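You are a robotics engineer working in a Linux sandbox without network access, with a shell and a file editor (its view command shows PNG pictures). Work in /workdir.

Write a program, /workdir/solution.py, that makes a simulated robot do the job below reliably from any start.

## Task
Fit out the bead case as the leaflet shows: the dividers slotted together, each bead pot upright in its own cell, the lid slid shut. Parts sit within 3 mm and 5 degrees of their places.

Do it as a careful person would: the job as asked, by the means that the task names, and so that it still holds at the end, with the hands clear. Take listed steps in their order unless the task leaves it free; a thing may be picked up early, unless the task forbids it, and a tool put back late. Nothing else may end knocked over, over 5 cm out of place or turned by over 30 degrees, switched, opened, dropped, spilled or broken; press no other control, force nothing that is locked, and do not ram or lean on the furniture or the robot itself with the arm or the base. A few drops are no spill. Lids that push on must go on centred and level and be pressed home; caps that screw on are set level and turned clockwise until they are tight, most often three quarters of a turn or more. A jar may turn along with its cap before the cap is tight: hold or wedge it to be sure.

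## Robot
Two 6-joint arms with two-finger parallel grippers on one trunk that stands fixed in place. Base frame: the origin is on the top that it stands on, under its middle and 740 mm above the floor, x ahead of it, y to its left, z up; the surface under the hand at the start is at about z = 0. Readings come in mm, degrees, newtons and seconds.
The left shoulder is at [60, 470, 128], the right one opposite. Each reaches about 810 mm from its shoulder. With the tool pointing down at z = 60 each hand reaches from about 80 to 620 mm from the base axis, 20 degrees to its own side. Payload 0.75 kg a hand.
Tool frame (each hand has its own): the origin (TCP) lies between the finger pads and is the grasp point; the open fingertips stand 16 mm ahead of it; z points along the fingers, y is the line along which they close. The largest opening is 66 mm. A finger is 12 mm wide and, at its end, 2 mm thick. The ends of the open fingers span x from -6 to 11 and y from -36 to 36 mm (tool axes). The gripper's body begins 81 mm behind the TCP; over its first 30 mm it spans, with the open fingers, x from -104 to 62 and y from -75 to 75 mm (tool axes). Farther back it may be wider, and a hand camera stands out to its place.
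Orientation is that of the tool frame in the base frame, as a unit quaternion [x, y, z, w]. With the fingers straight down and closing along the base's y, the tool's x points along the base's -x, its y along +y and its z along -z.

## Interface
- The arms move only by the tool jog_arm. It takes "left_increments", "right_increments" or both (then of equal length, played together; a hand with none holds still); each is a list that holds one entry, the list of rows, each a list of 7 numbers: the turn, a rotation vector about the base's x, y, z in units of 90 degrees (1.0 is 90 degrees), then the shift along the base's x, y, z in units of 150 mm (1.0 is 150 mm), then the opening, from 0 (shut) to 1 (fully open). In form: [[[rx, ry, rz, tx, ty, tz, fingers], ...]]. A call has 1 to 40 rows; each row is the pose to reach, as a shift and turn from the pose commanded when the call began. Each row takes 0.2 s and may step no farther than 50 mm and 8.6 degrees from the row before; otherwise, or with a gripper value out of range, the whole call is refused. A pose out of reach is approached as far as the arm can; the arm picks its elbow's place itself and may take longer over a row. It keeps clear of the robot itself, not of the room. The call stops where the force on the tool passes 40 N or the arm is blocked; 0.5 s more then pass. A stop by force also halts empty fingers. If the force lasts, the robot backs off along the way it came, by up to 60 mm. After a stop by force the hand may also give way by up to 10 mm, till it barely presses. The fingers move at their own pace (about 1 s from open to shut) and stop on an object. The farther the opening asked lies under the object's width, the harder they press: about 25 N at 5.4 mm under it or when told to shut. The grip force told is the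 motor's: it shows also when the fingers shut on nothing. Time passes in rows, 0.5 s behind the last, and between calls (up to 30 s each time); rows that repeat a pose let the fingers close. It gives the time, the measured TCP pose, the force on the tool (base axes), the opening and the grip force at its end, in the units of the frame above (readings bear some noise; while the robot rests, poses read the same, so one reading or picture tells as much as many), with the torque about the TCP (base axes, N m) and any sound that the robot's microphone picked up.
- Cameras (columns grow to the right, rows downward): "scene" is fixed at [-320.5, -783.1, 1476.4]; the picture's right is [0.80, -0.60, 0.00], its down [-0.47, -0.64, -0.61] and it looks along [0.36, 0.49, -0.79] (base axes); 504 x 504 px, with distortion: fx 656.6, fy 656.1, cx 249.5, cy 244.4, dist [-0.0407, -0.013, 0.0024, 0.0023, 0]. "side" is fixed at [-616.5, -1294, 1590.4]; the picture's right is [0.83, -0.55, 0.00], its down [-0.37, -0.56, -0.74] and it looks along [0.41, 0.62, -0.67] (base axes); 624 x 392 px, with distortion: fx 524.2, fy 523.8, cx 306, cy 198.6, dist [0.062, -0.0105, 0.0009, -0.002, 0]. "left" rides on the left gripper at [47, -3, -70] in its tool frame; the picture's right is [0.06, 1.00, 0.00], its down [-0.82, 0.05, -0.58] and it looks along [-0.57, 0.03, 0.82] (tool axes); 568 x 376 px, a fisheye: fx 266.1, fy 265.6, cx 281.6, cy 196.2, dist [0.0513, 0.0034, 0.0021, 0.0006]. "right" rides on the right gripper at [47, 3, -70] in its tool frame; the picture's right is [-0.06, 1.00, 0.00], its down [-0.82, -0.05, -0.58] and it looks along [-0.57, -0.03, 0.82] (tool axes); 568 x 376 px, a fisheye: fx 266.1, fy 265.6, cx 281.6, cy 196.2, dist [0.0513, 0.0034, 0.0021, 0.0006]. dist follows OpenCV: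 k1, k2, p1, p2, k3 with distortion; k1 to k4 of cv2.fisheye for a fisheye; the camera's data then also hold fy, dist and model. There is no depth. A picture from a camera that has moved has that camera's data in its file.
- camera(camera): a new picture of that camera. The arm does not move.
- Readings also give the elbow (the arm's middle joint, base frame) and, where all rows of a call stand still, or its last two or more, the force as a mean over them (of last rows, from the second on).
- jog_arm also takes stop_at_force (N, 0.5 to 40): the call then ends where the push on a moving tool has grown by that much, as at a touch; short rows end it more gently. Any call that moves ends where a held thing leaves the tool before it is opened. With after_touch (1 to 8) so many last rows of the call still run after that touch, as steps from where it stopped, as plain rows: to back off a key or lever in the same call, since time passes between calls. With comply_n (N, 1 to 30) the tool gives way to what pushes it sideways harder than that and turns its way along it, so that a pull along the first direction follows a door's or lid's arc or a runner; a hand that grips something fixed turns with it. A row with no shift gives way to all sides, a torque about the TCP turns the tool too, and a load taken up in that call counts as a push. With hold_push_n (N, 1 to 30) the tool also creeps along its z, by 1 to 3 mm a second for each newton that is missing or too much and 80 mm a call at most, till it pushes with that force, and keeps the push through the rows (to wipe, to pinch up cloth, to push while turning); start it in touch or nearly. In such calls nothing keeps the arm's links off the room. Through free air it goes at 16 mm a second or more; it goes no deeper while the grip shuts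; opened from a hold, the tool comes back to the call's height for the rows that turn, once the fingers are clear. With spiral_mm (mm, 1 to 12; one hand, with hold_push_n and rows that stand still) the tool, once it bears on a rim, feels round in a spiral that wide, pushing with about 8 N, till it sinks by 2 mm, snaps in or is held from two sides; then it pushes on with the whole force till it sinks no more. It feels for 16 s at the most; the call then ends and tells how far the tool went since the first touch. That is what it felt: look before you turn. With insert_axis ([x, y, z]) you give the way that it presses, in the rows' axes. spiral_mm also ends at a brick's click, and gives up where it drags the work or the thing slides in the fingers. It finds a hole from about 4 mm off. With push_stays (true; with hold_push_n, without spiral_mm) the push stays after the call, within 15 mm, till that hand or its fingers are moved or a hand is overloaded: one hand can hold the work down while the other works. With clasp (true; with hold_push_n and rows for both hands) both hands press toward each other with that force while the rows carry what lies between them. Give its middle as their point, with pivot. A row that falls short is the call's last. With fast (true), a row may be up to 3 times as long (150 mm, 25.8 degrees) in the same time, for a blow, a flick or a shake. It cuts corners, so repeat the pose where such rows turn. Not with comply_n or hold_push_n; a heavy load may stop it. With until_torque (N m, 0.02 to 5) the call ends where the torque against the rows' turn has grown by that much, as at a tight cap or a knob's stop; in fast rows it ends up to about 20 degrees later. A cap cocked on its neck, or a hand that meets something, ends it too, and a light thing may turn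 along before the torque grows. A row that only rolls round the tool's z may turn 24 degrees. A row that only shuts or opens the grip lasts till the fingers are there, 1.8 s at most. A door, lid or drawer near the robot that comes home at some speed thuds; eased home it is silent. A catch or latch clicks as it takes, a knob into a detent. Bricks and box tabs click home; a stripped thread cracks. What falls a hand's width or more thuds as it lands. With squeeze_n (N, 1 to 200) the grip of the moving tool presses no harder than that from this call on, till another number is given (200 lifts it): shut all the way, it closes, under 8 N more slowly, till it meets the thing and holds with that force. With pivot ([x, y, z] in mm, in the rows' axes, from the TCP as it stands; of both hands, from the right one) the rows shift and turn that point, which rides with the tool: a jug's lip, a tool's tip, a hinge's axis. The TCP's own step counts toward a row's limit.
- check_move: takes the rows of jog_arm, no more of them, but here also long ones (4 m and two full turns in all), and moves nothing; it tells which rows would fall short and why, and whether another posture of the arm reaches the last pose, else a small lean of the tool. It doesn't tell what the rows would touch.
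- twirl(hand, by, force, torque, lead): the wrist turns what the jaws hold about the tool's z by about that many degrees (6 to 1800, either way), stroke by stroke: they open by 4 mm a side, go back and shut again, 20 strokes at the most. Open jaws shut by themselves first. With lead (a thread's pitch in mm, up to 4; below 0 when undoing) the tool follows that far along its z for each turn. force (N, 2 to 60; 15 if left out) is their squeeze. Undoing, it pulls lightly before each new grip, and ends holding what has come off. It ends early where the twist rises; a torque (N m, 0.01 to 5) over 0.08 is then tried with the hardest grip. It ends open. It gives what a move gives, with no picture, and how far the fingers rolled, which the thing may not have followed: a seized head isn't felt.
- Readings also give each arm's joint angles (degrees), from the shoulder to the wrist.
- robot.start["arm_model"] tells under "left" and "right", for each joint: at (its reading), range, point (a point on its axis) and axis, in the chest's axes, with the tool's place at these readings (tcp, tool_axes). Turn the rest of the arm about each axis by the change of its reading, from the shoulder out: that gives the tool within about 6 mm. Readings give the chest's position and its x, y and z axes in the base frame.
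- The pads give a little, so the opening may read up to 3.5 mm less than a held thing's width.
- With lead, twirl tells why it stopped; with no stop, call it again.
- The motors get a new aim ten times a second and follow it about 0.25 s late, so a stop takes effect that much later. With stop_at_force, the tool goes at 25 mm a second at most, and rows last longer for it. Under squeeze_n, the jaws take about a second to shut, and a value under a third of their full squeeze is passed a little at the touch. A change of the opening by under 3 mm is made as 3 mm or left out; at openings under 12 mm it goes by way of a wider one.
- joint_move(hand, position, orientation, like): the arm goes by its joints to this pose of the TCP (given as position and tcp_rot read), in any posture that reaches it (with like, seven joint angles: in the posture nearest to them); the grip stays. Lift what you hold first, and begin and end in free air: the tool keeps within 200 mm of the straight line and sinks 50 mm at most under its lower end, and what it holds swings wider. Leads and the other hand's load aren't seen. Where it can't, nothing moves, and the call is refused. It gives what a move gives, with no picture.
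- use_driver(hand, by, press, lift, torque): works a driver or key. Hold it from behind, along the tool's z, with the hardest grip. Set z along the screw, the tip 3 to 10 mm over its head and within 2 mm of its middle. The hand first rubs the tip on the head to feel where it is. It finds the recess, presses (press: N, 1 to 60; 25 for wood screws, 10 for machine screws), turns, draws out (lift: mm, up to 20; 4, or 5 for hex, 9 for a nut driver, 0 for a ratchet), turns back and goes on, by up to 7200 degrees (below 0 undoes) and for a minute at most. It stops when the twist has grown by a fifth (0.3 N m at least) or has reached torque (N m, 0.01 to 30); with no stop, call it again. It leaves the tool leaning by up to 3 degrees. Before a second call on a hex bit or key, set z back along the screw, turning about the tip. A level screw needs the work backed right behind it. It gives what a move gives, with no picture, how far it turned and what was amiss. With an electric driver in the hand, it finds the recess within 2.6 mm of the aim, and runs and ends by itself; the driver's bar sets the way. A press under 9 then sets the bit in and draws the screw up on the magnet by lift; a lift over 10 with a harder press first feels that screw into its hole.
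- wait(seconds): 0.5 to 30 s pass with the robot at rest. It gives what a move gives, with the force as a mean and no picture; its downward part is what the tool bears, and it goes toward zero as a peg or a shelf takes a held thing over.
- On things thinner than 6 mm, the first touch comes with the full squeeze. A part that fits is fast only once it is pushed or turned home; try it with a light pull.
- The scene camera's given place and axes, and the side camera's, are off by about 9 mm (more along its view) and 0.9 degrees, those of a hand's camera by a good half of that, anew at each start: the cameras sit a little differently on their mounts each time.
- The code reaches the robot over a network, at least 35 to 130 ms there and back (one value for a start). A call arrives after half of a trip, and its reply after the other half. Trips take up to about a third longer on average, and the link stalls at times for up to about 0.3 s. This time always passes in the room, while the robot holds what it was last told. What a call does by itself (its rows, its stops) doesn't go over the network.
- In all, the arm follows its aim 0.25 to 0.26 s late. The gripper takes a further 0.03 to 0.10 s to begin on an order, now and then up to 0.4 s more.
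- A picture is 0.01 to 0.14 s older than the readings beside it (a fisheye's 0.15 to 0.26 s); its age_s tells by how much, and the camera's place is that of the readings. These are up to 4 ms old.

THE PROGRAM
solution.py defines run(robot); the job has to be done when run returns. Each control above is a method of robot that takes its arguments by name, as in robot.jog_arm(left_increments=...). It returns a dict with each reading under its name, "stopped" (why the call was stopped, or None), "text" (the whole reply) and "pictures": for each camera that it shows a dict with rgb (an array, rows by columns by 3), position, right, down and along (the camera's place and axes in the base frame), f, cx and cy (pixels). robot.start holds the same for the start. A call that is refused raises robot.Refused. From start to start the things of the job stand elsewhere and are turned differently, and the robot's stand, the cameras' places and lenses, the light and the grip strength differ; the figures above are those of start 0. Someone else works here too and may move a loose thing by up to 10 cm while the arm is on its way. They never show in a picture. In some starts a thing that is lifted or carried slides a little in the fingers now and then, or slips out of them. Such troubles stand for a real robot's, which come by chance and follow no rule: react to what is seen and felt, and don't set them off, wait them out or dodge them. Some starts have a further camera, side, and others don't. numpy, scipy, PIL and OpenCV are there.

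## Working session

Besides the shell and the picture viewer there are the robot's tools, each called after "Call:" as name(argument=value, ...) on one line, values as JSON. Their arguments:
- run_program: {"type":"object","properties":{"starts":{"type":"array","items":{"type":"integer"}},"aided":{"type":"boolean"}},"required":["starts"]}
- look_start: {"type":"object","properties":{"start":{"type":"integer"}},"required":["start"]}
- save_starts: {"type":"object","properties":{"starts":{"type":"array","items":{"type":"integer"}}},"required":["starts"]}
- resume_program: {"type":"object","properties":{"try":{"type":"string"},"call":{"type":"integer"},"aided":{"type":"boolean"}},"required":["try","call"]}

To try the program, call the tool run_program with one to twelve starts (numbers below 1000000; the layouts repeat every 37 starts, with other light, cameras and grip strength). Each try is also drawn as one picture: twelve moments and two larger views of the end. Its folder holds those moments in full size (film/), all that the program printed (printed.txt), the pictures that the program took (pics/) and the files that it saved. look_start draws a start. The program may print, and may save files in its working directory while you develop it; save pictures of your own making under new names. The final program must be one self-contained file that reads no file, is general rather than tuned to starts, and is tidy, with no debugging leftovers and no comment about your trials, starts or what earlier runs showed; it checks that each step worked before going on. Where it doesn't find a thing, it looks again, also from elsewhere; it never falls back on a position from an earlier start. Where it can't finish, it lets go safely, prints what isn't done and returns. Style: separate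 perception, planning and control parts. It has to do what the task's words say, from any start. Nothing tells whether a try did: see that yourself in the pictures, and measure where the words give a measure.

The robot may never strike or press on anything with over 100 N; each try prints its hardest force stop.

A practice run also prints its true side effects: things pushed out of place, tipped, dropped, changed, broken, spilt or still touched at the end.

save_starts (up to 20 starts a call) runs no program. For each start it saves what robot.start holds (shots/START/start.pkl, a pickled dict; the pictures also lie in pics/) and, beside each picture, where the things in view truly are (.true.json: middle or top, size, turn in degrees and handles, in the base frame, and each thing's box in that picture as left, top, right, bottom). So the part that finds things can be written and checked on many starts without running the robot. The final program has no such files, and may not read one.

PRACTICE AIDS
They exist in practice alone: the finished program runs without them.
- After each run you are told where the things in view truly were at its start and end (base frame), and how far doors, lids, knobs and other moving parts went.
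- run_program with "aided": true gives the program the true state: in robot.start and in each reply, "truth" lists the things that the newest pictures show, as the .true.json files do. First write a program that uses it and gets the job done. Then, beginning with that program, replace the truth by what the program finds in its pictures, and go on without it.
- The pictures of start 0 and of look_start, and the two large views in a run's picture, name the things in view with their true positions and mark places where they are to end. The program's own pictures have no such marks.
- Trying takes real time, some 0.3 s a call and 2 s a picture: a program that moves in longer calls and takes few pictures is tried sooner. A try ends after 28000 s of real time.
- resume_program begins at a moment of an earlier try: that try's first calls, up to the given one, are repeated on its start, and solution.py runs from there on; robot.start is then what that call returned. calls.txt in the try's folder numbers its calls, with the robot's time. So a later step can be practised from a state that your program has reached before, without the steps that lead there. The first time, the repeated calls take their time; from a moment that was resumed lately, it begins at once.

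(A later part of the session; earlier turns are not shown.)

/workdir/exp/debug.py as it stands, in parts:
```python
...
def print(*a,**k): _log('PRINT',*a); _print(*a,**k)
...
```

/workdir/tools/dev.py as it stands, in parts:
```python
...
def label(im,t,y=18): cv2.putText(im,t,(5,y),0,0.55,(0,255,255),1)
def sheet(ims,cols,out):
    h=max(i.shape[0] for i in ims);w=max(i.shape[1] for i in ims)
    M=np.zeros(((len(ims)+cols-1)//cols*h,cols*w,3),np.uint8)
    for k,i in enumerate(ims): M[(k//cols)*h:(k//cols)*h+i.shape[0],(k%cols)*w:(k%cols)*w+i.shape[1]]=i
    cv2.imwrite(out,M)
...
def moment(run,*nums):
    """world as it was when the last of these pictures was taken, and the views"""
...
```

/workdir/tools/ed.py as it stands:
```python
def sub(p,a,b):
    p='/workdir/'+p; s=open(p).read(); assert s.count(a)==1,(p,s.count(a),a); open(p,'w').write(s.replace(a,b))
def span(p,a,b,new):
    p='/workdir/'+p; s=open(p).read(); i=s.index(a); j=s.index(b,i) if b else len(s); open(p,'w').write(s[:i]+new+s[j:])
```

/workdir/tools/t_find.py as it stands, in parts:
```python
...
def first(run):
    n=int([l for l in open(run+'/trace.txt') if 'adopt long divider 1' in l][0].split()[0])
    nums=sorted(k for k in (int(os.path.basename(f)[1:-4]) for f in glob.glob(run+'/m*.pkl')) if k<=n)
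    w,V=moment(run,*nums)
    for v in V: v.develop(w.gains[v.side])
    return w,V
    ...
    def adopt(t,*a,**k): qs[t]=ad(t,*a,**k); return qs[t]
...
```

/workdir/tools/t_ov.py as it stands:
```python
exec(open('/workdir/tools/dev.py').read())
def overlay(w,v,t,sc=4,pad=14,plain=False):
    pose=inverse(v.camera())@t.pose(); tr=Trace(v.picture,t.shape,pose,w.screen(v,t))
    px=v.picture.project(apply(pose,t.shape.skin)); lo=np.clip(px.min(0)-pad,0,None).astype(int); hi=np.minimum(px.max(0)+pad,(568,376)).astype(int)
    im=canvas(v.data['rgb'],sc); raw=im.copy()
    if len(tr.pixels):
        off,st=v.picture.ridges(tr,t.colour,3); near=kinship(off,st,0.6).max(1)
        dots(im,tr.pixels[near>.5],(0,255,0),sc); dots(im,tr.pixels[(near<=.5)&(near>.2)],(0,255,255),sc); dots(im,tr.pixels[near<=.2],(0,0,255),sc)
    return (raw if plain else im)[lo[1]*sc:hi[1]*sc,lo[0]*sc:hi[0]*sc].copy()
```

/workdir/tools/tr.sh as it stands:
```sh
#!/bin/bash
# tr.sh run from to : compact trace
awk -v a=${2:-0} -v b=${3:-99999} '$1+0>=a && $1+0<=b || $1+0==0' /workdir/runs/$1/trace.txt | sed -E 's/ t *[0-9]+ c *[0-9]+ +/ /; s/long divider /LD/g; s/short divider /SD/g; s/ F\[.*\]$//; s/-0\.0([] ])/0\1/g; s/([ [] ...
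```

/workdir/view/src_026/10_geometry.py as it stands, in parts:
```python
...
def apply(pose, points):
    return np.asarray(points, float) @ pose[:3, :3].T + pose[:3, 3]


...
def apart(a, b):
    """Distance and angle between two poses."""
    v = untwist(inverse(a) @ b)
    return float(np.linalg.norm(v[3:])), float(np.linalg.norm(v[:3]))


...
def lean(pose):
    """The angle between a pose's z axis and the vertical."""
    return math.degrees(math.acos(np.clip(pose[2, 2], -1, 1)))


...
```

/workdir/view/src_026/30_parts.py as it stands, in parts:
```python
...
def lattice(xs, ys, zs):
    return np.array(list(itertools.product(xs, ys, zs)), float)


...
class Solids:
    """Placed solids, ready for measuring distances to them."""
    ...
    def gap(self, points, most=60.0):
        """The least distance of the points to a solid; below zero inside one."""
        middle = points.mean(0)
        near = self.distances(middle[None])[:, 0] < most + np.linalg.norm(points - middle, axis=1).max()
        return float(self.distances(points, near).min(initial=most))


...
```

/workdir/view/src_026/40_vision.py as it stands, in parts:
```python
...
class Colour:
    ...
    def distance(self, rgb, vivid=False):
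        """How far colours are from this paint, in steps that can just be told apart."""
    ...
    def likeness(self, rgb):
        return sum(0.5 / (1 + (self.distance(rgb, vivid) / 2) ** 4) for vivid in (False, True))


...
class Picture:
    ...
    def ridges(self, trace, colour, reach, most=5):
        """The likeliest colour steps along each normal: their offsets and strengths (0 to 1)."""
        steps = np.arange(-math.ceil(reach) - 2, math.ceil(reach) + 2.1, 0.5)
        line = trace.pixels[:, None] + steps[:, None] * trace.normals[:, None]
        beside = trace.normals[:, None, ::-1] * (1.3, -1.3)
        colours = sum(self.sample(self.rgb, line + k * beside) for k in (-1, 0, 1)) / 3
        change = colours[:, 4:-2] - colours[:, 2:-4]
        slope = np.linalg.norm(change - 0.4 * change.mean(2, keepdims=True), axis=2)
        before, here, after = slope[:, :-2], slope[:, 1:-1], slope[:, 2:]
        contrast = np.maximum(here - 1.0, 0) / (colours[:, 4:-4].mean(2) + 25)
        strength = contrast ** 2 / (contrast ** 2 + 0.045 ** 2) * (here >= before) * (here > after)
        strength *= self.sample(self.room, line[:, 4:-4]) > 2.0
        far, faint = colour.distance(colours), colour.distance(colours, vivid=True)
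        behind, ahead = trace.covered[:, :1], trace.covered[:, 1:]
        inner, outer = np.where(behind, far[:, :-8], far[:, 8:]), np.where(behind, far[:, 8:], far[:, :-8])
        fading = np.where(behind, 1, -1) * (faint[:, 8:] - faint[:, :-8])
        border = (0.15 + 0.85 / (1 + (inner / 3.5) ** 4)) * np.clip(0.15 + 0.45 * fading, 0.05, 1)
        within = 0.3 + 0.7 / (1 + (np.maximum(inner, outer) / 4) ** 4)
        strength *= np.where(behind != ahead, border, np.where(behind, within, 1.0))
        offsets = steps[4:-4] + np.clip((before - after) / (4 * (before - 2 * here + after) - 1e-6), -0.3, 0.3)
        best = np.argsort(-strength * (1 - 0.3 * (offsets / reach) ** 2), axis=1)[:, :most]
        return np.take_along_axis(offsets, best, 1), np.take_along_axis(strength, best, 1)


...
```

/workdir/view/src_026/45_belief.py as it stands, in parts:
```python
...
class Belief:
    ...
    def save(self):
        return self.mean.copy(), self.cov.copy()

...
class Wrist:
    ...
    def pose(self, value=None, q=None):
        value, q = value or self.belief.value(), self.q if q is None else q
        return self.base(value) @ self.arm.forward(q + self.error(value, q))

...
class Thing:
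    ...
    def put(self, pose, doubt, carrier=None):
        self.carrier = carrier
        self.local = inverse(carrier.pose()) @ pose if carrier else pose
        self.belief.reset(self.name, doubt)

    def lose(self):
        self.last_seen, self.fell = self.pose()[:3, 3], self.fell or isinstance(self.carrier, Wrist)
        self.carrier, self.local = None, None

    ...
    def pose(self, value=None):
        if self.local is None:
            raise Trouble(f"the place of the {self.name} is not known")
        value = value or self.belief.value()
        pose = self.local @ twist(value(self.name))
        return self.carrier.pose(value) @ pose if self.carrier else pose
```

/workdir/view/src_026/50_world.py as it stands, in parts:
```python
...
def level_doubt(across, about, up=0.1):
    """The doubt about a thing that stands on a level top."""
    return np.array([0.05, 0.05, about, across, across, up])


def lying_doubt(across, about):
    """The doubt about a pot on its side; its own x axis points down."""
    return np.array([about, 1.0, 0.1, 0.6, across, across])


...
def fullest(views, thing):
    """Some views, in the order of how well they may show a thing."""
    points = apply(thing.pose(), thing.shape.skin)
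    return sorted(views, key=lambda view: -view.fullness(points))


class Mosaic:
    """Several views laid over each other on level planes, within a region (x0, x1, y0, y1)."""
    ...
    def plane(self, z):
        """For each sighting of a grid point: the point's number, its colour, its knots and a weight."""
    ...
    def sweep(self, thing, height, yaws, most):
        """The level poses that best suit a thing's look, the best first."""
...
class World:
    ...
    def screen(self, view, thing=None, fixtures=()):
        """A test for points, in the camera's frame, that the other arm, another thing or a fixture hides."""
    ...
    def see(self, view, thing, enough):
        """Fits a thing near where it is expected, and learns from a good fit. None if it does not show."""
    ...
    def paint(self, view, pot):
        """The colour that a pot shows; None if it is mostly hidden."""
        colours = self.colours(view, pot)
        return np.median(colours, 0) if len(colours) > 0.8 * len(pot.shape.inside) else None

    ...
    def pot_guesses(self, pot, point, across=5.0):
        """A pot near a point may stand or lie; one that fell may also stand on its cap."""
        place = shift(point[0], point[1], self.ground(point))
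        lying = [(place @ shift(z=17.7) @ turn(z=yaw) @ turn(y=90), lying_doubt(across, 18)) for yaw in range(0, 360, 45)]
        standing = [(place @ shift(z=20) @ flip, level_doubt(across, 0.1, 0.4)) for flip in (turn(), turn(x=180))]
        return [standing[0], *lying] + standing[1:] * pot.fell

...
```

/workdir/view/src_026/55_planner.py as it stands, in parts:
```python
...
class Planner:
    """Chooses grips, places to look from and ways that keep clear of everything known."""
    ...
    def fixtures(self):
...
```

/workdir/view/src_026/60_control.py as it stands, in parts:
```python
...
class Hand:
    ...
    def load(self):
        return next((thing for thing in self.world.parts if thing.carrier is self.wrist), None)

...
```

```bash
cd /workdir && tools/tr.sh 026_start91 110 152 | cut -c1-170; echo; tools/tr.sh 026_start91 700 790 | grep -v "nose" | cut -c1-150
```

```text
110 see LD1 0.64 l0.49,r0.78,l0.48,r0.77 [25.8 0 19.0] rot[-0.1 0.3 -0.1] TRUE[26 0 19] yaw0 tilt0
110 === FIT LD2
110 ROUTE LD2 right grip[0.00 0.21 -0.98] take(c0.14 gap24 room6.1) to[274 93 31] lean0 leave(c0.12 gap15 room14.0)
111 travel l at[323 434 280] q[8 -16 96 -0 99 8] gap65.9
112 travel r at[366 -150 111] q[42 14 95 9 63 -53] gap23.7
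113 see LD2 0.84 r0.84 [63.5 -243.3 13.9] rot[0.1 -0.1 -0.1] TRUE[62 -245 14] yaw0 tilt0
114 slide r to[365 -150 65] miss[1.5 -0.4] gap23.7
115 slide r to[365 -150 65] miss[0.9 0.4] gap23.7
116 see LD2 0.82 r0.82 [63.5 -243.4 13.9] rot[0.1 -0.1 0] TRUE[62 -245 14] yaw0 tilt0
117 slide r to[365 -150 43] miss[0.9 0.1] gap23.7
118 fingers 0 -> 2.7
119 slide r to[365 -150 111] miss[0.5 -0.6] gap2.7
120 travel r at[274 93 108] q[67 50 35 4 85 -23] gap2.7
121 travel l at[362 264 127] q[20 23 87 27 100 1] gap65.9
124 see LD2 0.80 l0.83,r0.76 [-26.1 -0.3 79.1] rot[0 0.3 -0.4] TRUE[-26 0 79] yaw0 tilt0
125 slide r to[274 93 106] miss[1.0 3.2] gap2.7
127 see LD2 0.80 l0.82,r0.76 [-26.5 0.7 78.8] rot[0.1 0.2 0] TRUE[-26 1 79] yaw0 tilt0
128 slide r to[274 93 106] miss[0.8 -5.5] gap2.7
129 slide r to[274 93 106] miss[0.6 1.5] gap2.7
130 slide r to[274 93 97] miss[1.1 -0.8] gap2.7
132 see LD2 0.76 l0.61,r0.70,l0.77,r0.73 [-25.8 0.7 66.9] rot[2.6 0.2 0.3] TRUE[-25 1 67] yaw0 tilt2
133 slide r to[274 94 106] miss[1.9 5.7] gap2.7
135 see LD2 0.80 l0.85,r0.72 [-24.5 -1.1 81.1] rot[0.5 -0.1 -0.1] TRUE[-24 -1 81] yaw0 tilt1
136 slide r to[274 94 106] miss[1.3 1.5] gap2.7
137 slide r to[274 94 106] miss[1.1 1.6] gap2.7
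138 slide r to[274 94 106] miss[1.1 1.6] gap2.7
139 slide r to[274 94 106] miss[1.0 2.1] gap2.7
140 slide r to[274 94 97] miss[1.1 1.9] gap2.7
142 see LD2 0.73 l0.74,r0.73 [-26.0 0.5 68.8] rot[0.8 -0.1 0.4] TRUE[-25 0 69] yaw0 tilt1
143 slide r to[274 94 97] miss[1.5 7.2] gap2.7
144 slide r to[274 94 97] miss[1.6 -1.2] gap2.7
145 slide r to[274 94 97] miss[1.0 -1.5] gap2.7
146 slide r to[274 94 97] miss[1.0 -2.9] gap2.7
147 slide r to[274 94 88] miss[2.0 -3.5] gap2.7
149 see LD2 0.80 l0.57,r0.72,l0.82,r0.76 [-27.1 -1.0 55.2] rot[2.6 0.5 0] TRUE[-27 -1 56] yaw0 tilt2
149 PRINT Trying the LD2 again: the right hand cannot reach that far
150 slide r to[273 93 106] miss[1.2 -0.5] gap2.7
152 ROUTE LD2 right grip[0.01 0.10 -0.99] take(c0.00 gap0 room0.0) to[365 -149 26] lean0 leave(c0.08 gap14 room7.1)

700 see lid 0.50 l0.40,r0.63,l0.55,r0.52,l0.58,r0.22 [0 -184.7 51.6] rot[0.1 -0.1 -0.4] TRUE[0 -185 51] yaw0 tilt0
701 slide r to[302 -157 84] miss[0.6 0.9] gap13.4
703 see case 0.57 l0.60,r0.28,l0.60,r0.28,l0.60,r0.28 [0.1 -20.3 28.0 -0.3] TRUE[304 88 41] yaw0
703 see lid 0.60 l0.57,r0.64,l0.57,r0.66 [-0.2 -174.4 49.8] rot[-0.1 0.2 0] TRUE[-1 -175 49] yaw0 tilt0
704 slide r to[302 -109 84] miss[0.3 1.5] gap13.4
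706 see case 0.56 l0.58,r0.33,l0.58,r0.33,l0.58,r0.33 [0 -20.3 27.9 -0.3] TRUE[304 88 41] yaw0
706 see lid 0.55 l0.53,r0.60,l0.54,r0.46,l0.56,r0.44 [-0.1 -125.3 50.1] rot[0 0.1 0] TRUE[0 -126 49] yaw0 tilt0
707 slide r to[301 -60 84] miss[0.7 1.0] gap13.4
709 see case 0.53 l0.54,r0.37,l0.55,r-,l0.55,r0.36 [0 -20.3 27.8 -0.3] TRUE[304 88 41] yaw0
709 see lid 0.50 l0.43,r0.61,l0.49,r0.48,l0.50,r0.48 [0.5 -75.9 49.7] rot[0 0.1 0.1] TRUE[0 -77 48] yaw0 tilt0
710 slide r to[301 -10 84] miss[1.0 1.3] gap13.4
712 see case 0.57 l0.56,r0.58,l0.56,r0.59,l0.56,r0.59 [-0.1 -20.2 27.8 -0.3] TRUE[304 88 41] yaw0
712 see lid 0.42 l0.29,r0.52,l0.44,r0.34,l0.39,r0.47 [0.2 -26.7 49.4] rot[0 0.3 0.1] TRUE[0 -27 48] yaw0 tilt0
713 slide r to[301 17 84] miss[4.0 1.2] gap13.2
715 see case 0.55 l0.54,r0.60,l0.55,r0.62,l0.55,r0.59 [-0.1 -20.0 27.9 -0.3] TRUE[304 88 41] yaw0
715 see lid 0.49 l0.23,r0.50,l0.30,r0.60,l0.38,r0.17 [0.6 -3.8 48.1] rot[0.2 1.0 -0.1] TRUE[1 -4 48] yaw0 tilt0
716 slide r to[301 13 84] miss[0.2 -0.4] gap13.2
717 fingers 24 -> 24.4
718 slide r to[301 13 129] miss[0.9 1.2] gap24.4
719 slide l to[298 207 117] miss[1.8 1.9] gap65.5
721 see case 0.64 l0.64,r0.65,l0.65,r0.65 [-0.1 -20.0 27.8 -0.3] TRUE[304 88 41] yaw0
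721 see lid 0.46 l0.26,r0.56,l0.29,r0.21 [0.3 -3.9 49.8] rot[0.4 0.4 -0.2] TRUE[1 -4 48] yaw0 tilt0
721 ROUTE lid right grip[0.00 0.00 -1.00] take(c0.04 gap34 room8.1) to[299 88 60] lean0 leave(c0.08 gap24 room7.0)
722 travel l at[320 434 281] q[8 -16 97 0 99 8] gap65.5
723 travel r at[303 14 109] q[63 40 51 0 89 62] gap34.2
724 see case 0.60 r0.60,r0.61 [-0.1 -20.0 27.9 -0.3] TRUE[304 88 41] yaw0
724 see lid 0.51 r0.51,r0.52 [0.1 -3.9 49.8] rot[0.5 0.4 -0.1] TRUE[1 -4 48] yaw0 tilt0
725 slide r to[302 13 108] miss[0.6 2.5] gap34.2
726 see case 0.62 r0.62,r0.61 [-0.1 -19.9 27.9 -0.2] TRUE[304 88 41] yaw0
726 see lid 0.50 r0.50,r0.53 [0 -4.0 49.9] rot[0.6 0.3 -0.1] TRUE[1 -4 48] yaw0 tilt0
727 slide r to[302 13 84] miss[0.5 1.9] gap34.2
728 slide r to[302 13 84] miss[0.4 -0.4] gap34.2
729 fingers 0 -> 13.4
730 travel l at[298 207 116] q[40 -4 119 18 52 -62] gap65.5
731 see case 0.62 l0.62,l0.62 [-0.1 -20.0 27.8 -0.2] TRUE[304 88 41] yaw0
732 slide l to[299 203 89] miss[1.0 0.4] gap65.5
733 see case 0.61 l0.61,l0.61 [-0.1 -20.1 27.7 -0.2] TRUE[304 88 41] yaw0
734 slide l to[299 198 71] miss[1.7 -0.8] gap65.5
735 slide l to[299 196 71] miss[1.7 0.2] gap65.5
736 slide l to[299 196 71] miss[1.3 0.2] gap65.5
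737 slide l to[299 196 71] miss[1.7 0.2] gap65.5
738 slide l to[299 196 71] miss[1.5 -1.8] gap65.5
739 slide l to[299 196 71] miss[1.5 -1.1] gap65.5
740 slide r to[301 13 84] miss[0.1 0.1] gap13.4
741 fingers 24 -> 24.4
742 slide r to[301 12 129] miss[0.9 3.4] gap24.4
743 slide l to[297 207 115] miss[2.2 1.4] gap65.5
745 see case 0.64 l0.64,r0.64,l0.65,r0.64 [-0.1 -20.1 27.7 -0.2] TRUE[304 88 41] yaw0
745 see lid 0.43 l0.28,r0.53,l0.32,r0.39 [0 -3.8 49.8] rot[0.9 0.4 -0.2] TRUE[1 -4 48] yaw0 tilt0
746 travel r at[328 -428 280] q[8 -16 97 0 99 8] gap65.7
747 travel l at[238 2 134] q[81 48 40 -35 111 80] gap65.5
748 see lid 0.44 l0.30,l0.44 [-1.6 -4.6 51.5] rot[2.1 0.3 0.1] TRUE[1 -4 48] yaw0 tilt0
748 === FIT lid
748 ROUTE lid right grip[0.00 0.00 -1.00] take(c0.08 gap34 room7.1) to[299 88 60] lean0 leave(c0.08 gap24 room7.0)
749 travel l at[321 432 280] q[8 -16 97 -0 99 8] gap65.5
750 travel r at[302 12 109] q[62 38 55 1 85 62] gap33.8
751 see case 0.64 r0.64,r0.63 [-0.1 -19.8 27.7 -0.2] TRUE[304 88 41] yaw0
751 see lid 0.45 r0.45,r0.50 [-0.8 -4.0 51.3] rot[2.2 0.2 0.1] TRUE[1 -4 48] yaw0 tilt0
752 slide r to[302 12 108] miss[0.4 4.2] gap33.8
753 slide r to[302 12 108] miss[0.4 -1.3] gap33.8
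754 see case 0.56 r0.56,r0.56,r0.56 [-0.1 -19.7 27.6 -0.2] TRUE[304 88 41] yaw0
754 see lid 0.48 r0.48,r0.49 [-0.6 -3.7 51.3] rot[2.1 0.1 0.1] TRUE[1 -4 48] yaw0 tilt0
755 slide r to[302 12 83] miss[1.2 -1.4] gap33.8
756 fingers 0 -> 13.4
757 travel l at[299 207 117] q[39 -3 119 19 52 -63] gap65.5
758 see case 0.62 l0.62,l0.62 [-0.1 -19.8 27.5 -0.1] TRUE[304 88 41] yaw0
759 slide l to[299 203 89] miss[1.9 -0.1] gap65.5
760 see case 0.60 l0.60,l0.61 [-0.1 -19.8 27.5 -0.1] TRUE[304 88 41] yaw0
761 slide l to[299 198 71] miss[0.5 0] gap65.5
762 slide l to[299 196 71] miss[0.9 0.3] gap65.5
763 slide r to[302 11 82] miss[0 -0.1] gap13.4
764 fingers 24 -> 24.4
765 slide r to[302 12 127] miss[0.9 5.8] gap24.4
766 slide l to[299 207 117] miss[1.3 0.4] gap65.5
768 see lid 0.43 l0.31,r0.50,l0.42,r0.51 [-0.2 -4.2 51.4] rot[2.0 0.3 0.1] TRUE[1 -5 48] yaw0 tilt0
768 ROUTE lid right grip[0.00 0.00 -1.00] take(c0.08 gap34 room7.2) to[299 88 60] lean0 leave(c0.08 gap24 room7.0)
769 travel l at[320 433 280] q[8 -16 97 -0 99 8] gap65.5
770 travel r at[302 10 105] q[62 39 55 1 86 62] gap34.4
771 see case 0.61 r0.61,r0.62 [-0.1 -19.8 27.6 -0.1] TRUE[304 88 41] yaw0
771 see lid 0.47 r0.47,r0.47 [-0.2 -4.3 51.5] rot[2.1 0.1 0.2] TRUE[1 -5 48] yaw0 tilt0
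772 slide r to[302 12 108] miss[1.4 -1.5] gap34.4
773 slide r to[302 12 108] miss[1.3 -0.4] gap34.4
774 slide r to[302 12 108] miss[0.6 -0.2] gap34.4
775 see lid 0.45 r0.45,r0.47 [-0.3 -4.4 51.6] rot[2.1 0 0.2] TRUE[1 -5 48] yaw0 tilt0
776 slide r to[302 12 84] miss[0.1 -0.1] gap34.4
777 fingers 0 -> 13.4
778 travel l at[298 208 115] q[40 -3 119 19 52 -63] gap65.5
779 see case 0.64 l0.64,l0.64 [-0.1 -19.9 27.5 -0.1] TRUE[304 88 41] yaw0
780 slide l to[299 203 89] miss[0.9 0.4] gap65.5
781 see case 0.62 l0.62,l0.62 [-0.1 -19.8 27.5 -0.1] TRUE[304 88 41] yaw0
782 slide l to[299 198 71] miss[0.6 0.7] gap65.5
783 slide l to[299 196 71] miss[2.3 0.9] gap65.5
784 slide l to[299 196 71] miss[0.8 -0.4] gap65.5
785 slide r to[302 11 84] miss[0 0.0] gap13.4
786 fingers 24 -> 24.4
787 slide r to[302 11 129] miss[0.3 6.8] gap24.4
788 slide l to[299 207 116] miss[0.3 1.0] gap65.5
790 see case 0.65 l0.64,r0.67,l0.64,r0.67 [-0.1 -19.8 27.5 -0.1] TRUE[304 88 41] yaw0
790 see lid 0.47 l0.40,r0.55,l0.43,r0.01 [-0.3 -4.1 52.7] rot[1.3 -0.1 0.3] TRUE[1 -5 48] yaw0 tilt0
790 ROUTE lid right grip[0.00 0.00 -1.00] take(c0.04 gap34 room9.5) to[299 88 60] lean0 leave(c0.08 gap24 room7.0)
```

```bash
cd /workdir && export OMP_NUM_THREADS=1 && cat > /tmp/a.py <<'E'
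exec(open('/workdir/tools/t_ov.py').read())
ims=[]
for n in (510,520,522,533,545,563,584,604):
    w,V=moment('runs/026_start106',n); t=w.pots[-1]; v=V[0]
    f=w.see(v,t,0.1)
    for plain in (True,False):
        im=overlay(w,v,t,sc=3,pad=16,plain=plain); im=cv2.resize(im,(280,int(280*im.shape[0]/im.shape[1])))[:300]; label(im,'%d %.2f'%(n,f.quality)); ims.append(im)
    print(n,f.quality,f.count,w.paint(v,t),t.colour.distance(w.paint(v,t)) if w.paint(v,t) is not None else None)
sheet(ims,4,'view/a.png')
E
rm -f view/a.png; python3 /tmp/a.py
```

```text
510 0.30741799366066974 114 [131.39 140.01 139.77] 0.25885321939873307
520 0.4997350393639977 115 [200.1  211.66 211.54] 0.18897634924858056
522 0.30354194233773485 90 [126.8  133.13 128.52] 0.4963207559633387
533 0.37240902901428424 115 [131.8  140.77 140.98] 0.24916673589811053
545 0.3192851159193531 93 [178.82 189.71 188.63] 0.26876020111601656
563 0.3333375321668807 116 [145.36 153.79 153.8 ] 0.17563043539168335
584 0.32943395731888936 107 [92.82 98.25 93.33] 0.7039331382255408
604 0.3902900714337495 114 [175.61 184.51 181.8 ] 0.26549108125938425
```

View /workdir/view/a.png

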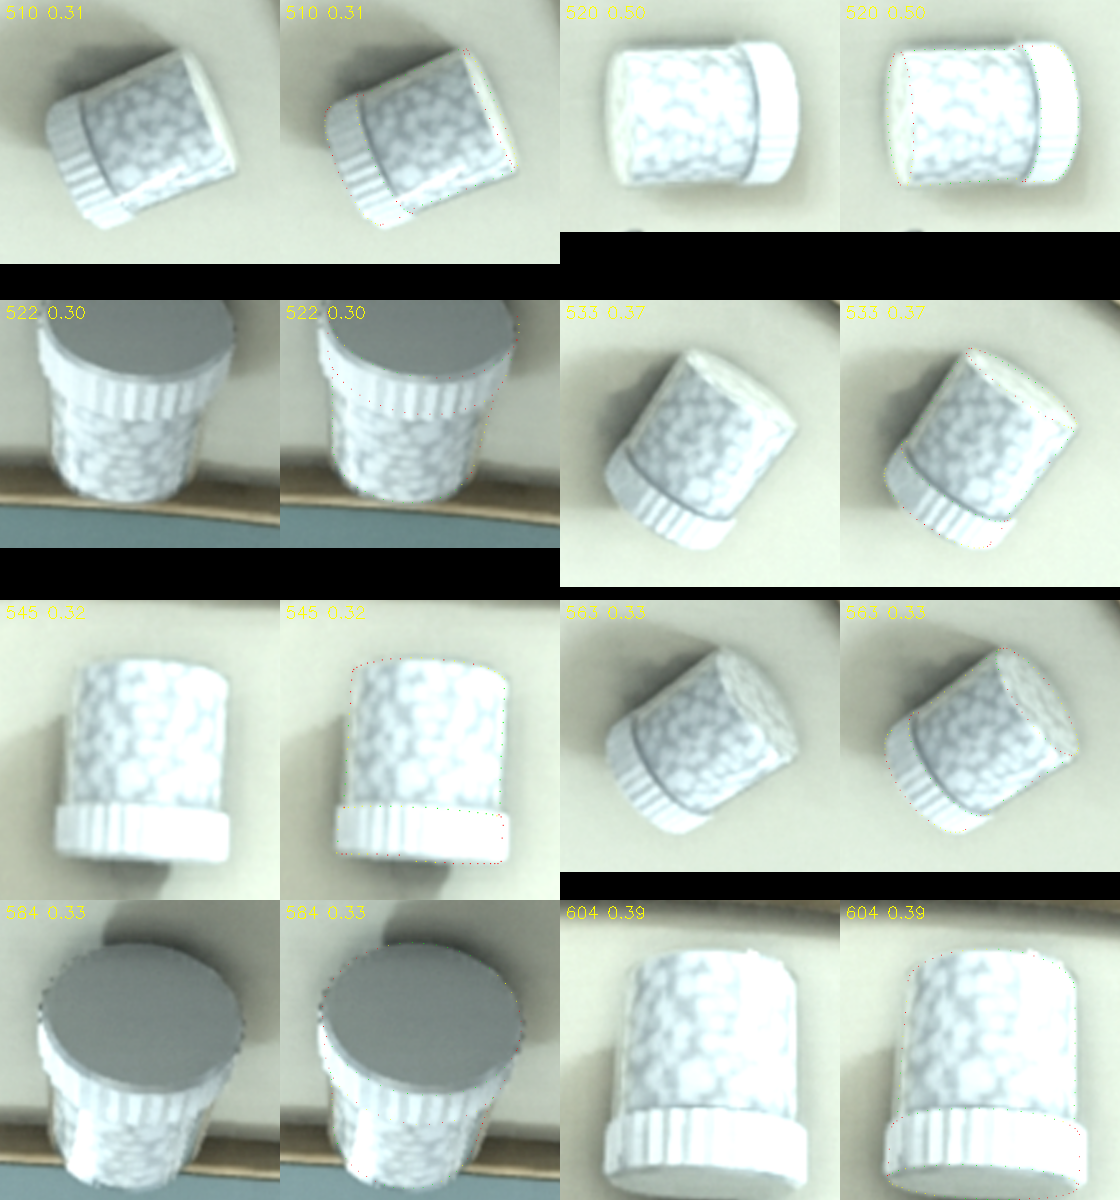

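```bash
cd /workdir && cat tools/t_find.py; sed -n 30,90p runs/026_start106/trace.txt | grep -v travel | cut -c1-120; ls runs/022_start34 runs/024_start71 runs/025_start96 | grep -c '^m'
```

```text
exec(open('/workdir/tools/dev.py').read())
from multiprocessing import Pool
import re,os
def first(run):
    n=int([l for l in open(run+'/trace.txt') if 'adopt long divider 1' in l][0].split()[0])
    nums=sorted(k for k in (int(os.path.basename(f)[1:-4]) for f in glob.glob(run+'/m*.pkl')) if k<=n)
    w,V=moment(run,*nums)
    for v in V: v.develop(w.gains[v.side])
    return w,V
def truths(w,V):
    tr={}
    for v in V:
        for x in v.truth: tr[x['name']+(str(x['centre'][0]) if 'divider' in x['name'] else '')]=x
    c=[x for x in tr.values() if 'bead case' in x['name'] and x['centre'][2]<80][0]
    C=shift(*c['centre'])@turn(z=c['yaw']+90)@shift(z=-29)
    return tr,C
def one(run):
    w,V=first('/workdir/runs/'+run); tr,C=truths(w,V); P=Planner(w,None); P.explored=True
    points=apply(w.board.pose(),lattice(np.arange(-240,241,30),np.arange(-420,511,30),[15])); low,high=points.min(0)-50,points.max(0)+50
    t0=time.process_time(); qs={}; ad=w.adopt
    def adopt(t,*a,**k): qs[t]=ad(t,*a,**k); return qs[t]
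    w.adopt=adopt; w.find(w.parts,V,(low[0],high[0],low[1],high[1]),P.fixtures()); o=[run[4:]]
    for t in w.parts:
        if t.local is None: o.append(t.name[:3]+':NONE'); continue
        p=(inverse(w.case.pose())@t.pose())[:3,3]
        e=min((apply(inverse(C),x['centre'])-p for x in tr.values() if t.name.split()[0] in x['name'].split() and 'board' not in x['name']),key=np.linalg.norm,default=np.full(3,99))
        o.append('%s:%.2f/%.0f'%(t.name[:3],qs[t],np.linalg.norm(e[:2])))
    print(*o,'T%.0f'%(time.process_time()-t0),flush=True)
if __name__=='__main__': Pool(2).map(one,sys.argv[1:],1)
 60 t 204 c 34    adopt long divider 1 0.82 8 [94.0 -245.7 14.1] rot[-0.0 -0.0 0.0]
 60 t 204 c 39    adopt long divider 2 0.79 8 [61.5 -245.2 14.1] rot[-0.0 -0.0 0.2]
 60 t 204 c 43    adopt short divider 1 0.52 8 [125.4 -245.4 14.1] rot[0.0 -0.0 0.2]
 60 t 204 c 49    adopt short divider 2 0.44 8 [157.5 -244.9 14.1] rot[0.0 -0.0 0.1]
 60 t 204 c 55    adopt lid 0.60 8 [-48.3 -243.7 8.1] rot[-0.1 -0.0 0.1]
 60 t 204 c 59    adopt red pot 0.78 54 [10.7 164.5 20.0] ax[-0.0 -0.0]
 60 t 204 c 62    adopt orange pot 0.76 54 [-83.7 324.7 20.0] ax[-0.0 -0.0]
 60 t 204 c 64    adopt yellow pot 0.77 54 [167.6 235.4 19.7] ax[-0.0 0.0]
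 60 t 204 c 68    adopt green pot 0.61 54 [-191.3 207.9 6.4] ax[-57.3 0.2]
 60 t 204 c 70    adopt teal pot 0.75 54 [61.8 327.8 19.5] ax[-0.0 0.0]
 60 t 204 c 71    adopt blue pot 0.69 45 [-131.0 121.3 20.4] ax[-0.0 -0.0]
 60 t 204 c 72    adopt purple pot 0.75 36 [114.5 158.1 19.7] ax[-0.1 -0.0]
 60 t 204 c 73    adopt pink pot 0.82 54 [119.5 318.9 19.6] ax[-0.0 0.0]
 60 t 204 c 89    adopt white pot 0.00 54 None
 66 t 260 c 91    adopt long divider 1 0.81 8 [93.6 -244.6 14.1] rot[-0.0 -0.0 -0.0]
 66 t 260 c 96    adopt long divider 2 0.86 8 [61.6 -244.6 14.0] rot[-0.0 -0.0 0.0]
 66 t 260 c100    adopt short divider 1 0.55 8 [157.4 -244.9 14.1] rot[-0.0 -0.0 0.0]
 66 t 260 c102    adopt short divider 2 0.73 8 [125.3 -244.7 14.1] rot[-0.0 -0.0 0.0]
 66 t 260 c117    adopt white pot 0.00 54 None
 86 t 351 c138    adopt white pot 0.00 54 None
118 t 480 c166    adopt white pot 0.49 54 [-12.4 418.7 5.1] ax[-0.7 57.3]
118 t 480 c166  === FIT long divider 1
118 t 480 c166  ROUTE long divider 1 right grip[0.00 0.21 -0.98] take(c0.15 gap24 room6.0) to[326 43 31] lean0 leave(c0.
121 t 510 c167    see long divider 1 0.59 r0.59,r0.63 [93.6 -244.7 14.1] rot[-0.0 -0.0 0.0] TRUE[94 -245 14] yaw0 tilt0
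122 t 514 c167   slide r to[393 -203 65] miss[0.8 -0.3] gap24.1 F[0 2 -1]
123 t 514 c167    see long divider 1 0.77 r0.77 [93.7 -244.7 14.1] rot[-0.0 -0.0 -0.0] TRUE[94 -245 14] yaw0 tilt0
124 t 516 c167   slide r to[393 -203 43] miss[0.8 -0.9] gap24.1 F[0 -0 -1]
125 t 517 c167   fingers 0 -> 2.8
126 t 520 c167   slide r to[393 -204 110] miss[1.4 -1.0] gap2.8 F[2 1 0]
547
```

```bash
cd /workdir && export OMP_NUM_THREADS=1 && cat > tools/t_white.py <<'E'
exec(open('/workdir/tools/t_find.py').read().split("def one")[0])
def restore(w,run):
    d=pickle.load(open(sorted(glob.glob(run+'/state_*.pkl'))[0],'rb'))
    w.belief.mean,w.belief.cov=d['mean'].copy(),d['cov'].copy()
    for t,(l,c,s) in zip([w.case,w.board,*w.parts],d['things']): t.local,t.carrier=l,None
def one(run):
    run0=run; run='/workdir/runs/'+run
    w,V=first(run); restore(w,run); P=Planner(w,None); P.explored=True; fx=P.fixtures()
    t=w.pots[-1]; true=t.pose(); t.lose()
    points=apply(w.board.pose(),lattice(np.arange(-240,241,30),np.arange(-420,511,30),[15])); low,high=points.min(0)-50,points.max(0)+50
    mosaic=Mosaic(V,(low[0],high[0],low[1],high[1]),3.5,lambda view:w.screen(view,None,fx))
    spots=[pose[:3,3]*(1,1,.2) for pose in mosaic.sweep(t,24,[0],30)]; spots=[s for s in spots if Solids(fx).gap(s[None])>12][:6]
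    o=[run0[4:],'lean%d'%lean(true)]
    for s in spots:
        b=w.belief.save(); q=w.adopt(t,w.pot_guesses(t,s),V,enough=0.1)
        o.append(('*' if math.dist(s[:2],true[:2,3])<25 else '')+'%.2f'%q+('(%.0f)'%apart(true,t.pose())[0] if t.local is not None and apart(true,t.pose())[0]<30 else ''))
        t.local=None; w.belief.restore(b)
    t.put(true,lying_doubt(1,1) if lean(true)>30 else level_doubt(1,1))
    o.append('| at truth '+','.join('%.2f'%f.quality for v in fullest(V,t)[:4] if (f:=w.see(v,t,2))))
    print(*o,flush=True)
if __name__=='__main__': Pool(2).map(one,sys.argv[1:],1)
E
time python3 tools/t_white.py 026_start106 024_start71 025_start96 022_start34 026_start91 026_start85 026_start109 026_start110
```

```text
start71 lean89 0.29 *0.47(0) 0.19 0.00 0.15 0.00 | at truth 0.61,0.52,0.39,0.50
start106 lean89 0.00 0.23 0.20 0.14 0.00 *0.40(1) | at truth 0.42,0.48,0.34,0.37
start96 lean90 0.00 0.00 0.20 *0.59(0) *0.59(1) 0.00 | at truth 0.64,0.70,0.51,0.51
start34 lean91 *0.54(1) *0.57(1) 0.20 0.18 0.00 0.21 | at truth 0.79,0.56,0.56,0.55
start91 lean0 *0.72(1) 0.17 0.16 0.00 0.12 *0.18(17) | at truth 0.83,0.74,0.62,0.56
start85 lean0 0.27 *0.76(0) 0.28 0.12 0.20 0.15 | at truth 0.91,0.76,0.76,0.66
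start109 lean0 *0.73(1) 0.26 *0.68(1) 0.00 0.23 0.25 | at truth 0.95,0.61,0.50,0.65
start110 lean0 *0.47(1) 0.26 0.13 0.00 0.17 0.23 | at truth 0.47,0.48,0.52,0.55
real	1m31.867s
user	2m45.035s
sys	0m3.196s
```

```bash
cd /workdir && export OMP_NUM_THREADS=1 && python3 - <<'E'
exec(open('tools/ed.py').read())
sub('src/40_vision.py','''        border = (0.15 + 0.85 / (1 + (inner / 3.5) ** 4)) * np.clip(0.15 + 0.45 * fading, 0.05, 1)
''','''        alike = 0.5 / (1 + (np.maximum(faint[:, 8:], faint[:, :-8]) / 2.5) ** 4)
        border = (0.15 + 0.85 / (1 + (inner / 3.5) ** 4)) * np.clip(0.15 + alike + 0.45 * fading, 0.05, 1)
''')
E
time python3 tools/t_white.py 026_start106 024_start71 025_start96 022_start34 026_start91 026_start85 026_start109 026_start110; python3 /tmp/a.py | cut -c1-12
```

```text
start71 lean89 0.33 *0.49(0) 0.19 0.00 0.16 0.00 | at truth 0.66,0.53,0.40,0.52
start106 lean89 0.00 0.30 0.20 0.18 0.00 *0.51(1) | at truth 0.51,0.59,0.50,0.49
start96 lean90 0.00 0.00 0.20 *0.67(1) *0.41(10) 0.00 | at truth 0.72,0.77,0.59,0.59
start34 lean91 *0.55(1) *0.58(1) 0.30 0.20 0.00 0.24 | at truth 0.80,0.57,0.58,0.55
start91 lean0 *0.74(1) 0.19 0.17 0.00 0.13 *0.18(17) | at truth 0.83,0.75,0.68,0.64
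start85 lean0 0.23 *0.79(0) 0.32 0.13 0.19 0.23 | at truth 0.91,0.76,0.76,0.75
start109 lean0 *0.76(1) 0.24 *0.71(1) 0.00 0.21 0.26 | at truth 0.95,0.68,0.61,0.71
start110 lean0 *0.63(1) 0.28 0.26 0.00 0.20 0.24 | at truth 0.68,0.62,0.65,0.61
510 0.377859
520 0.617386
522 0.356851
533 0.457739
545 0.400159
563 0.419677
584 0.412701
604 0.465972
real	1m34.981s
user	2m51.659s
sys	0m3.632s
```

```bash
cd /workdir && export OMP_NUM_THREADS=1 && cat > /tmp/b.py <<'E'
exec(open('/workdir/tools/t_white.py').read().split("def one(run):\n    run0")[0])
ims=[]
for run in ('026_start106','025_start96'):
    run='/workdir/runs/'+run
    w,V=first(run); restore(w,run); P=Planner(w,None); P.explored=True; fx=P.fixtures()
    t=w.pots[-1]; true=t.pose(); t.lose()
    points=apply(w.board.pose(),lattice(np.arange(-240,241,30),np.arange(-420,511,30),[15])); low,high=points.min(0)-50,points.max(0)+50
    m=Mosaic(V,(low[0],high[0],low[1],high[1]),3.5,lambda view:w.screen(view,None,fx))
    spots=[pose[:3,3]*(1,1,.2) for pose in m.sweep(t,24,[0],30)]; spots=[s for s in spots if Solids(fx).gap(s[None])>12][:10]
    n,c,k,wt=m.plane(24.0); size=(len(m.xs),len(m.ys)); N=math.prod(size); den=np.bincount(n,wt,N)+1e-6
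    rgb=np.stack([np.bincount(n,wt*c[:,i],N)/den for i in range(3)],1).reshape(*size,3)
    like=(np.bincount(n,wt*t.colour.likeness(c)*k,N)/den).reshape(size)
    for im in (rgb[:,:,::-1].astype(np.uint8),cv2.cvtColor((like*255).astype(np.uint8),cv2.COLOR_GRAY2BGR)):
        im=cv2.resize(np.ascontiguousarray(im),None,fx=2,fy=2)
        for i,s in enumerate(spots): cv2.putText(im,str(i),(int((s[1]-m.ys[0])/1.75),int((s[0]-m.xs[0])/1.75)),0,.5,(0,0,255),1)
        ims.append(im)
sheet(ims,2,'view/a.png')
E
rm -f view/a.png; python3 /tmp/b.py
```

```text
(no output)
```

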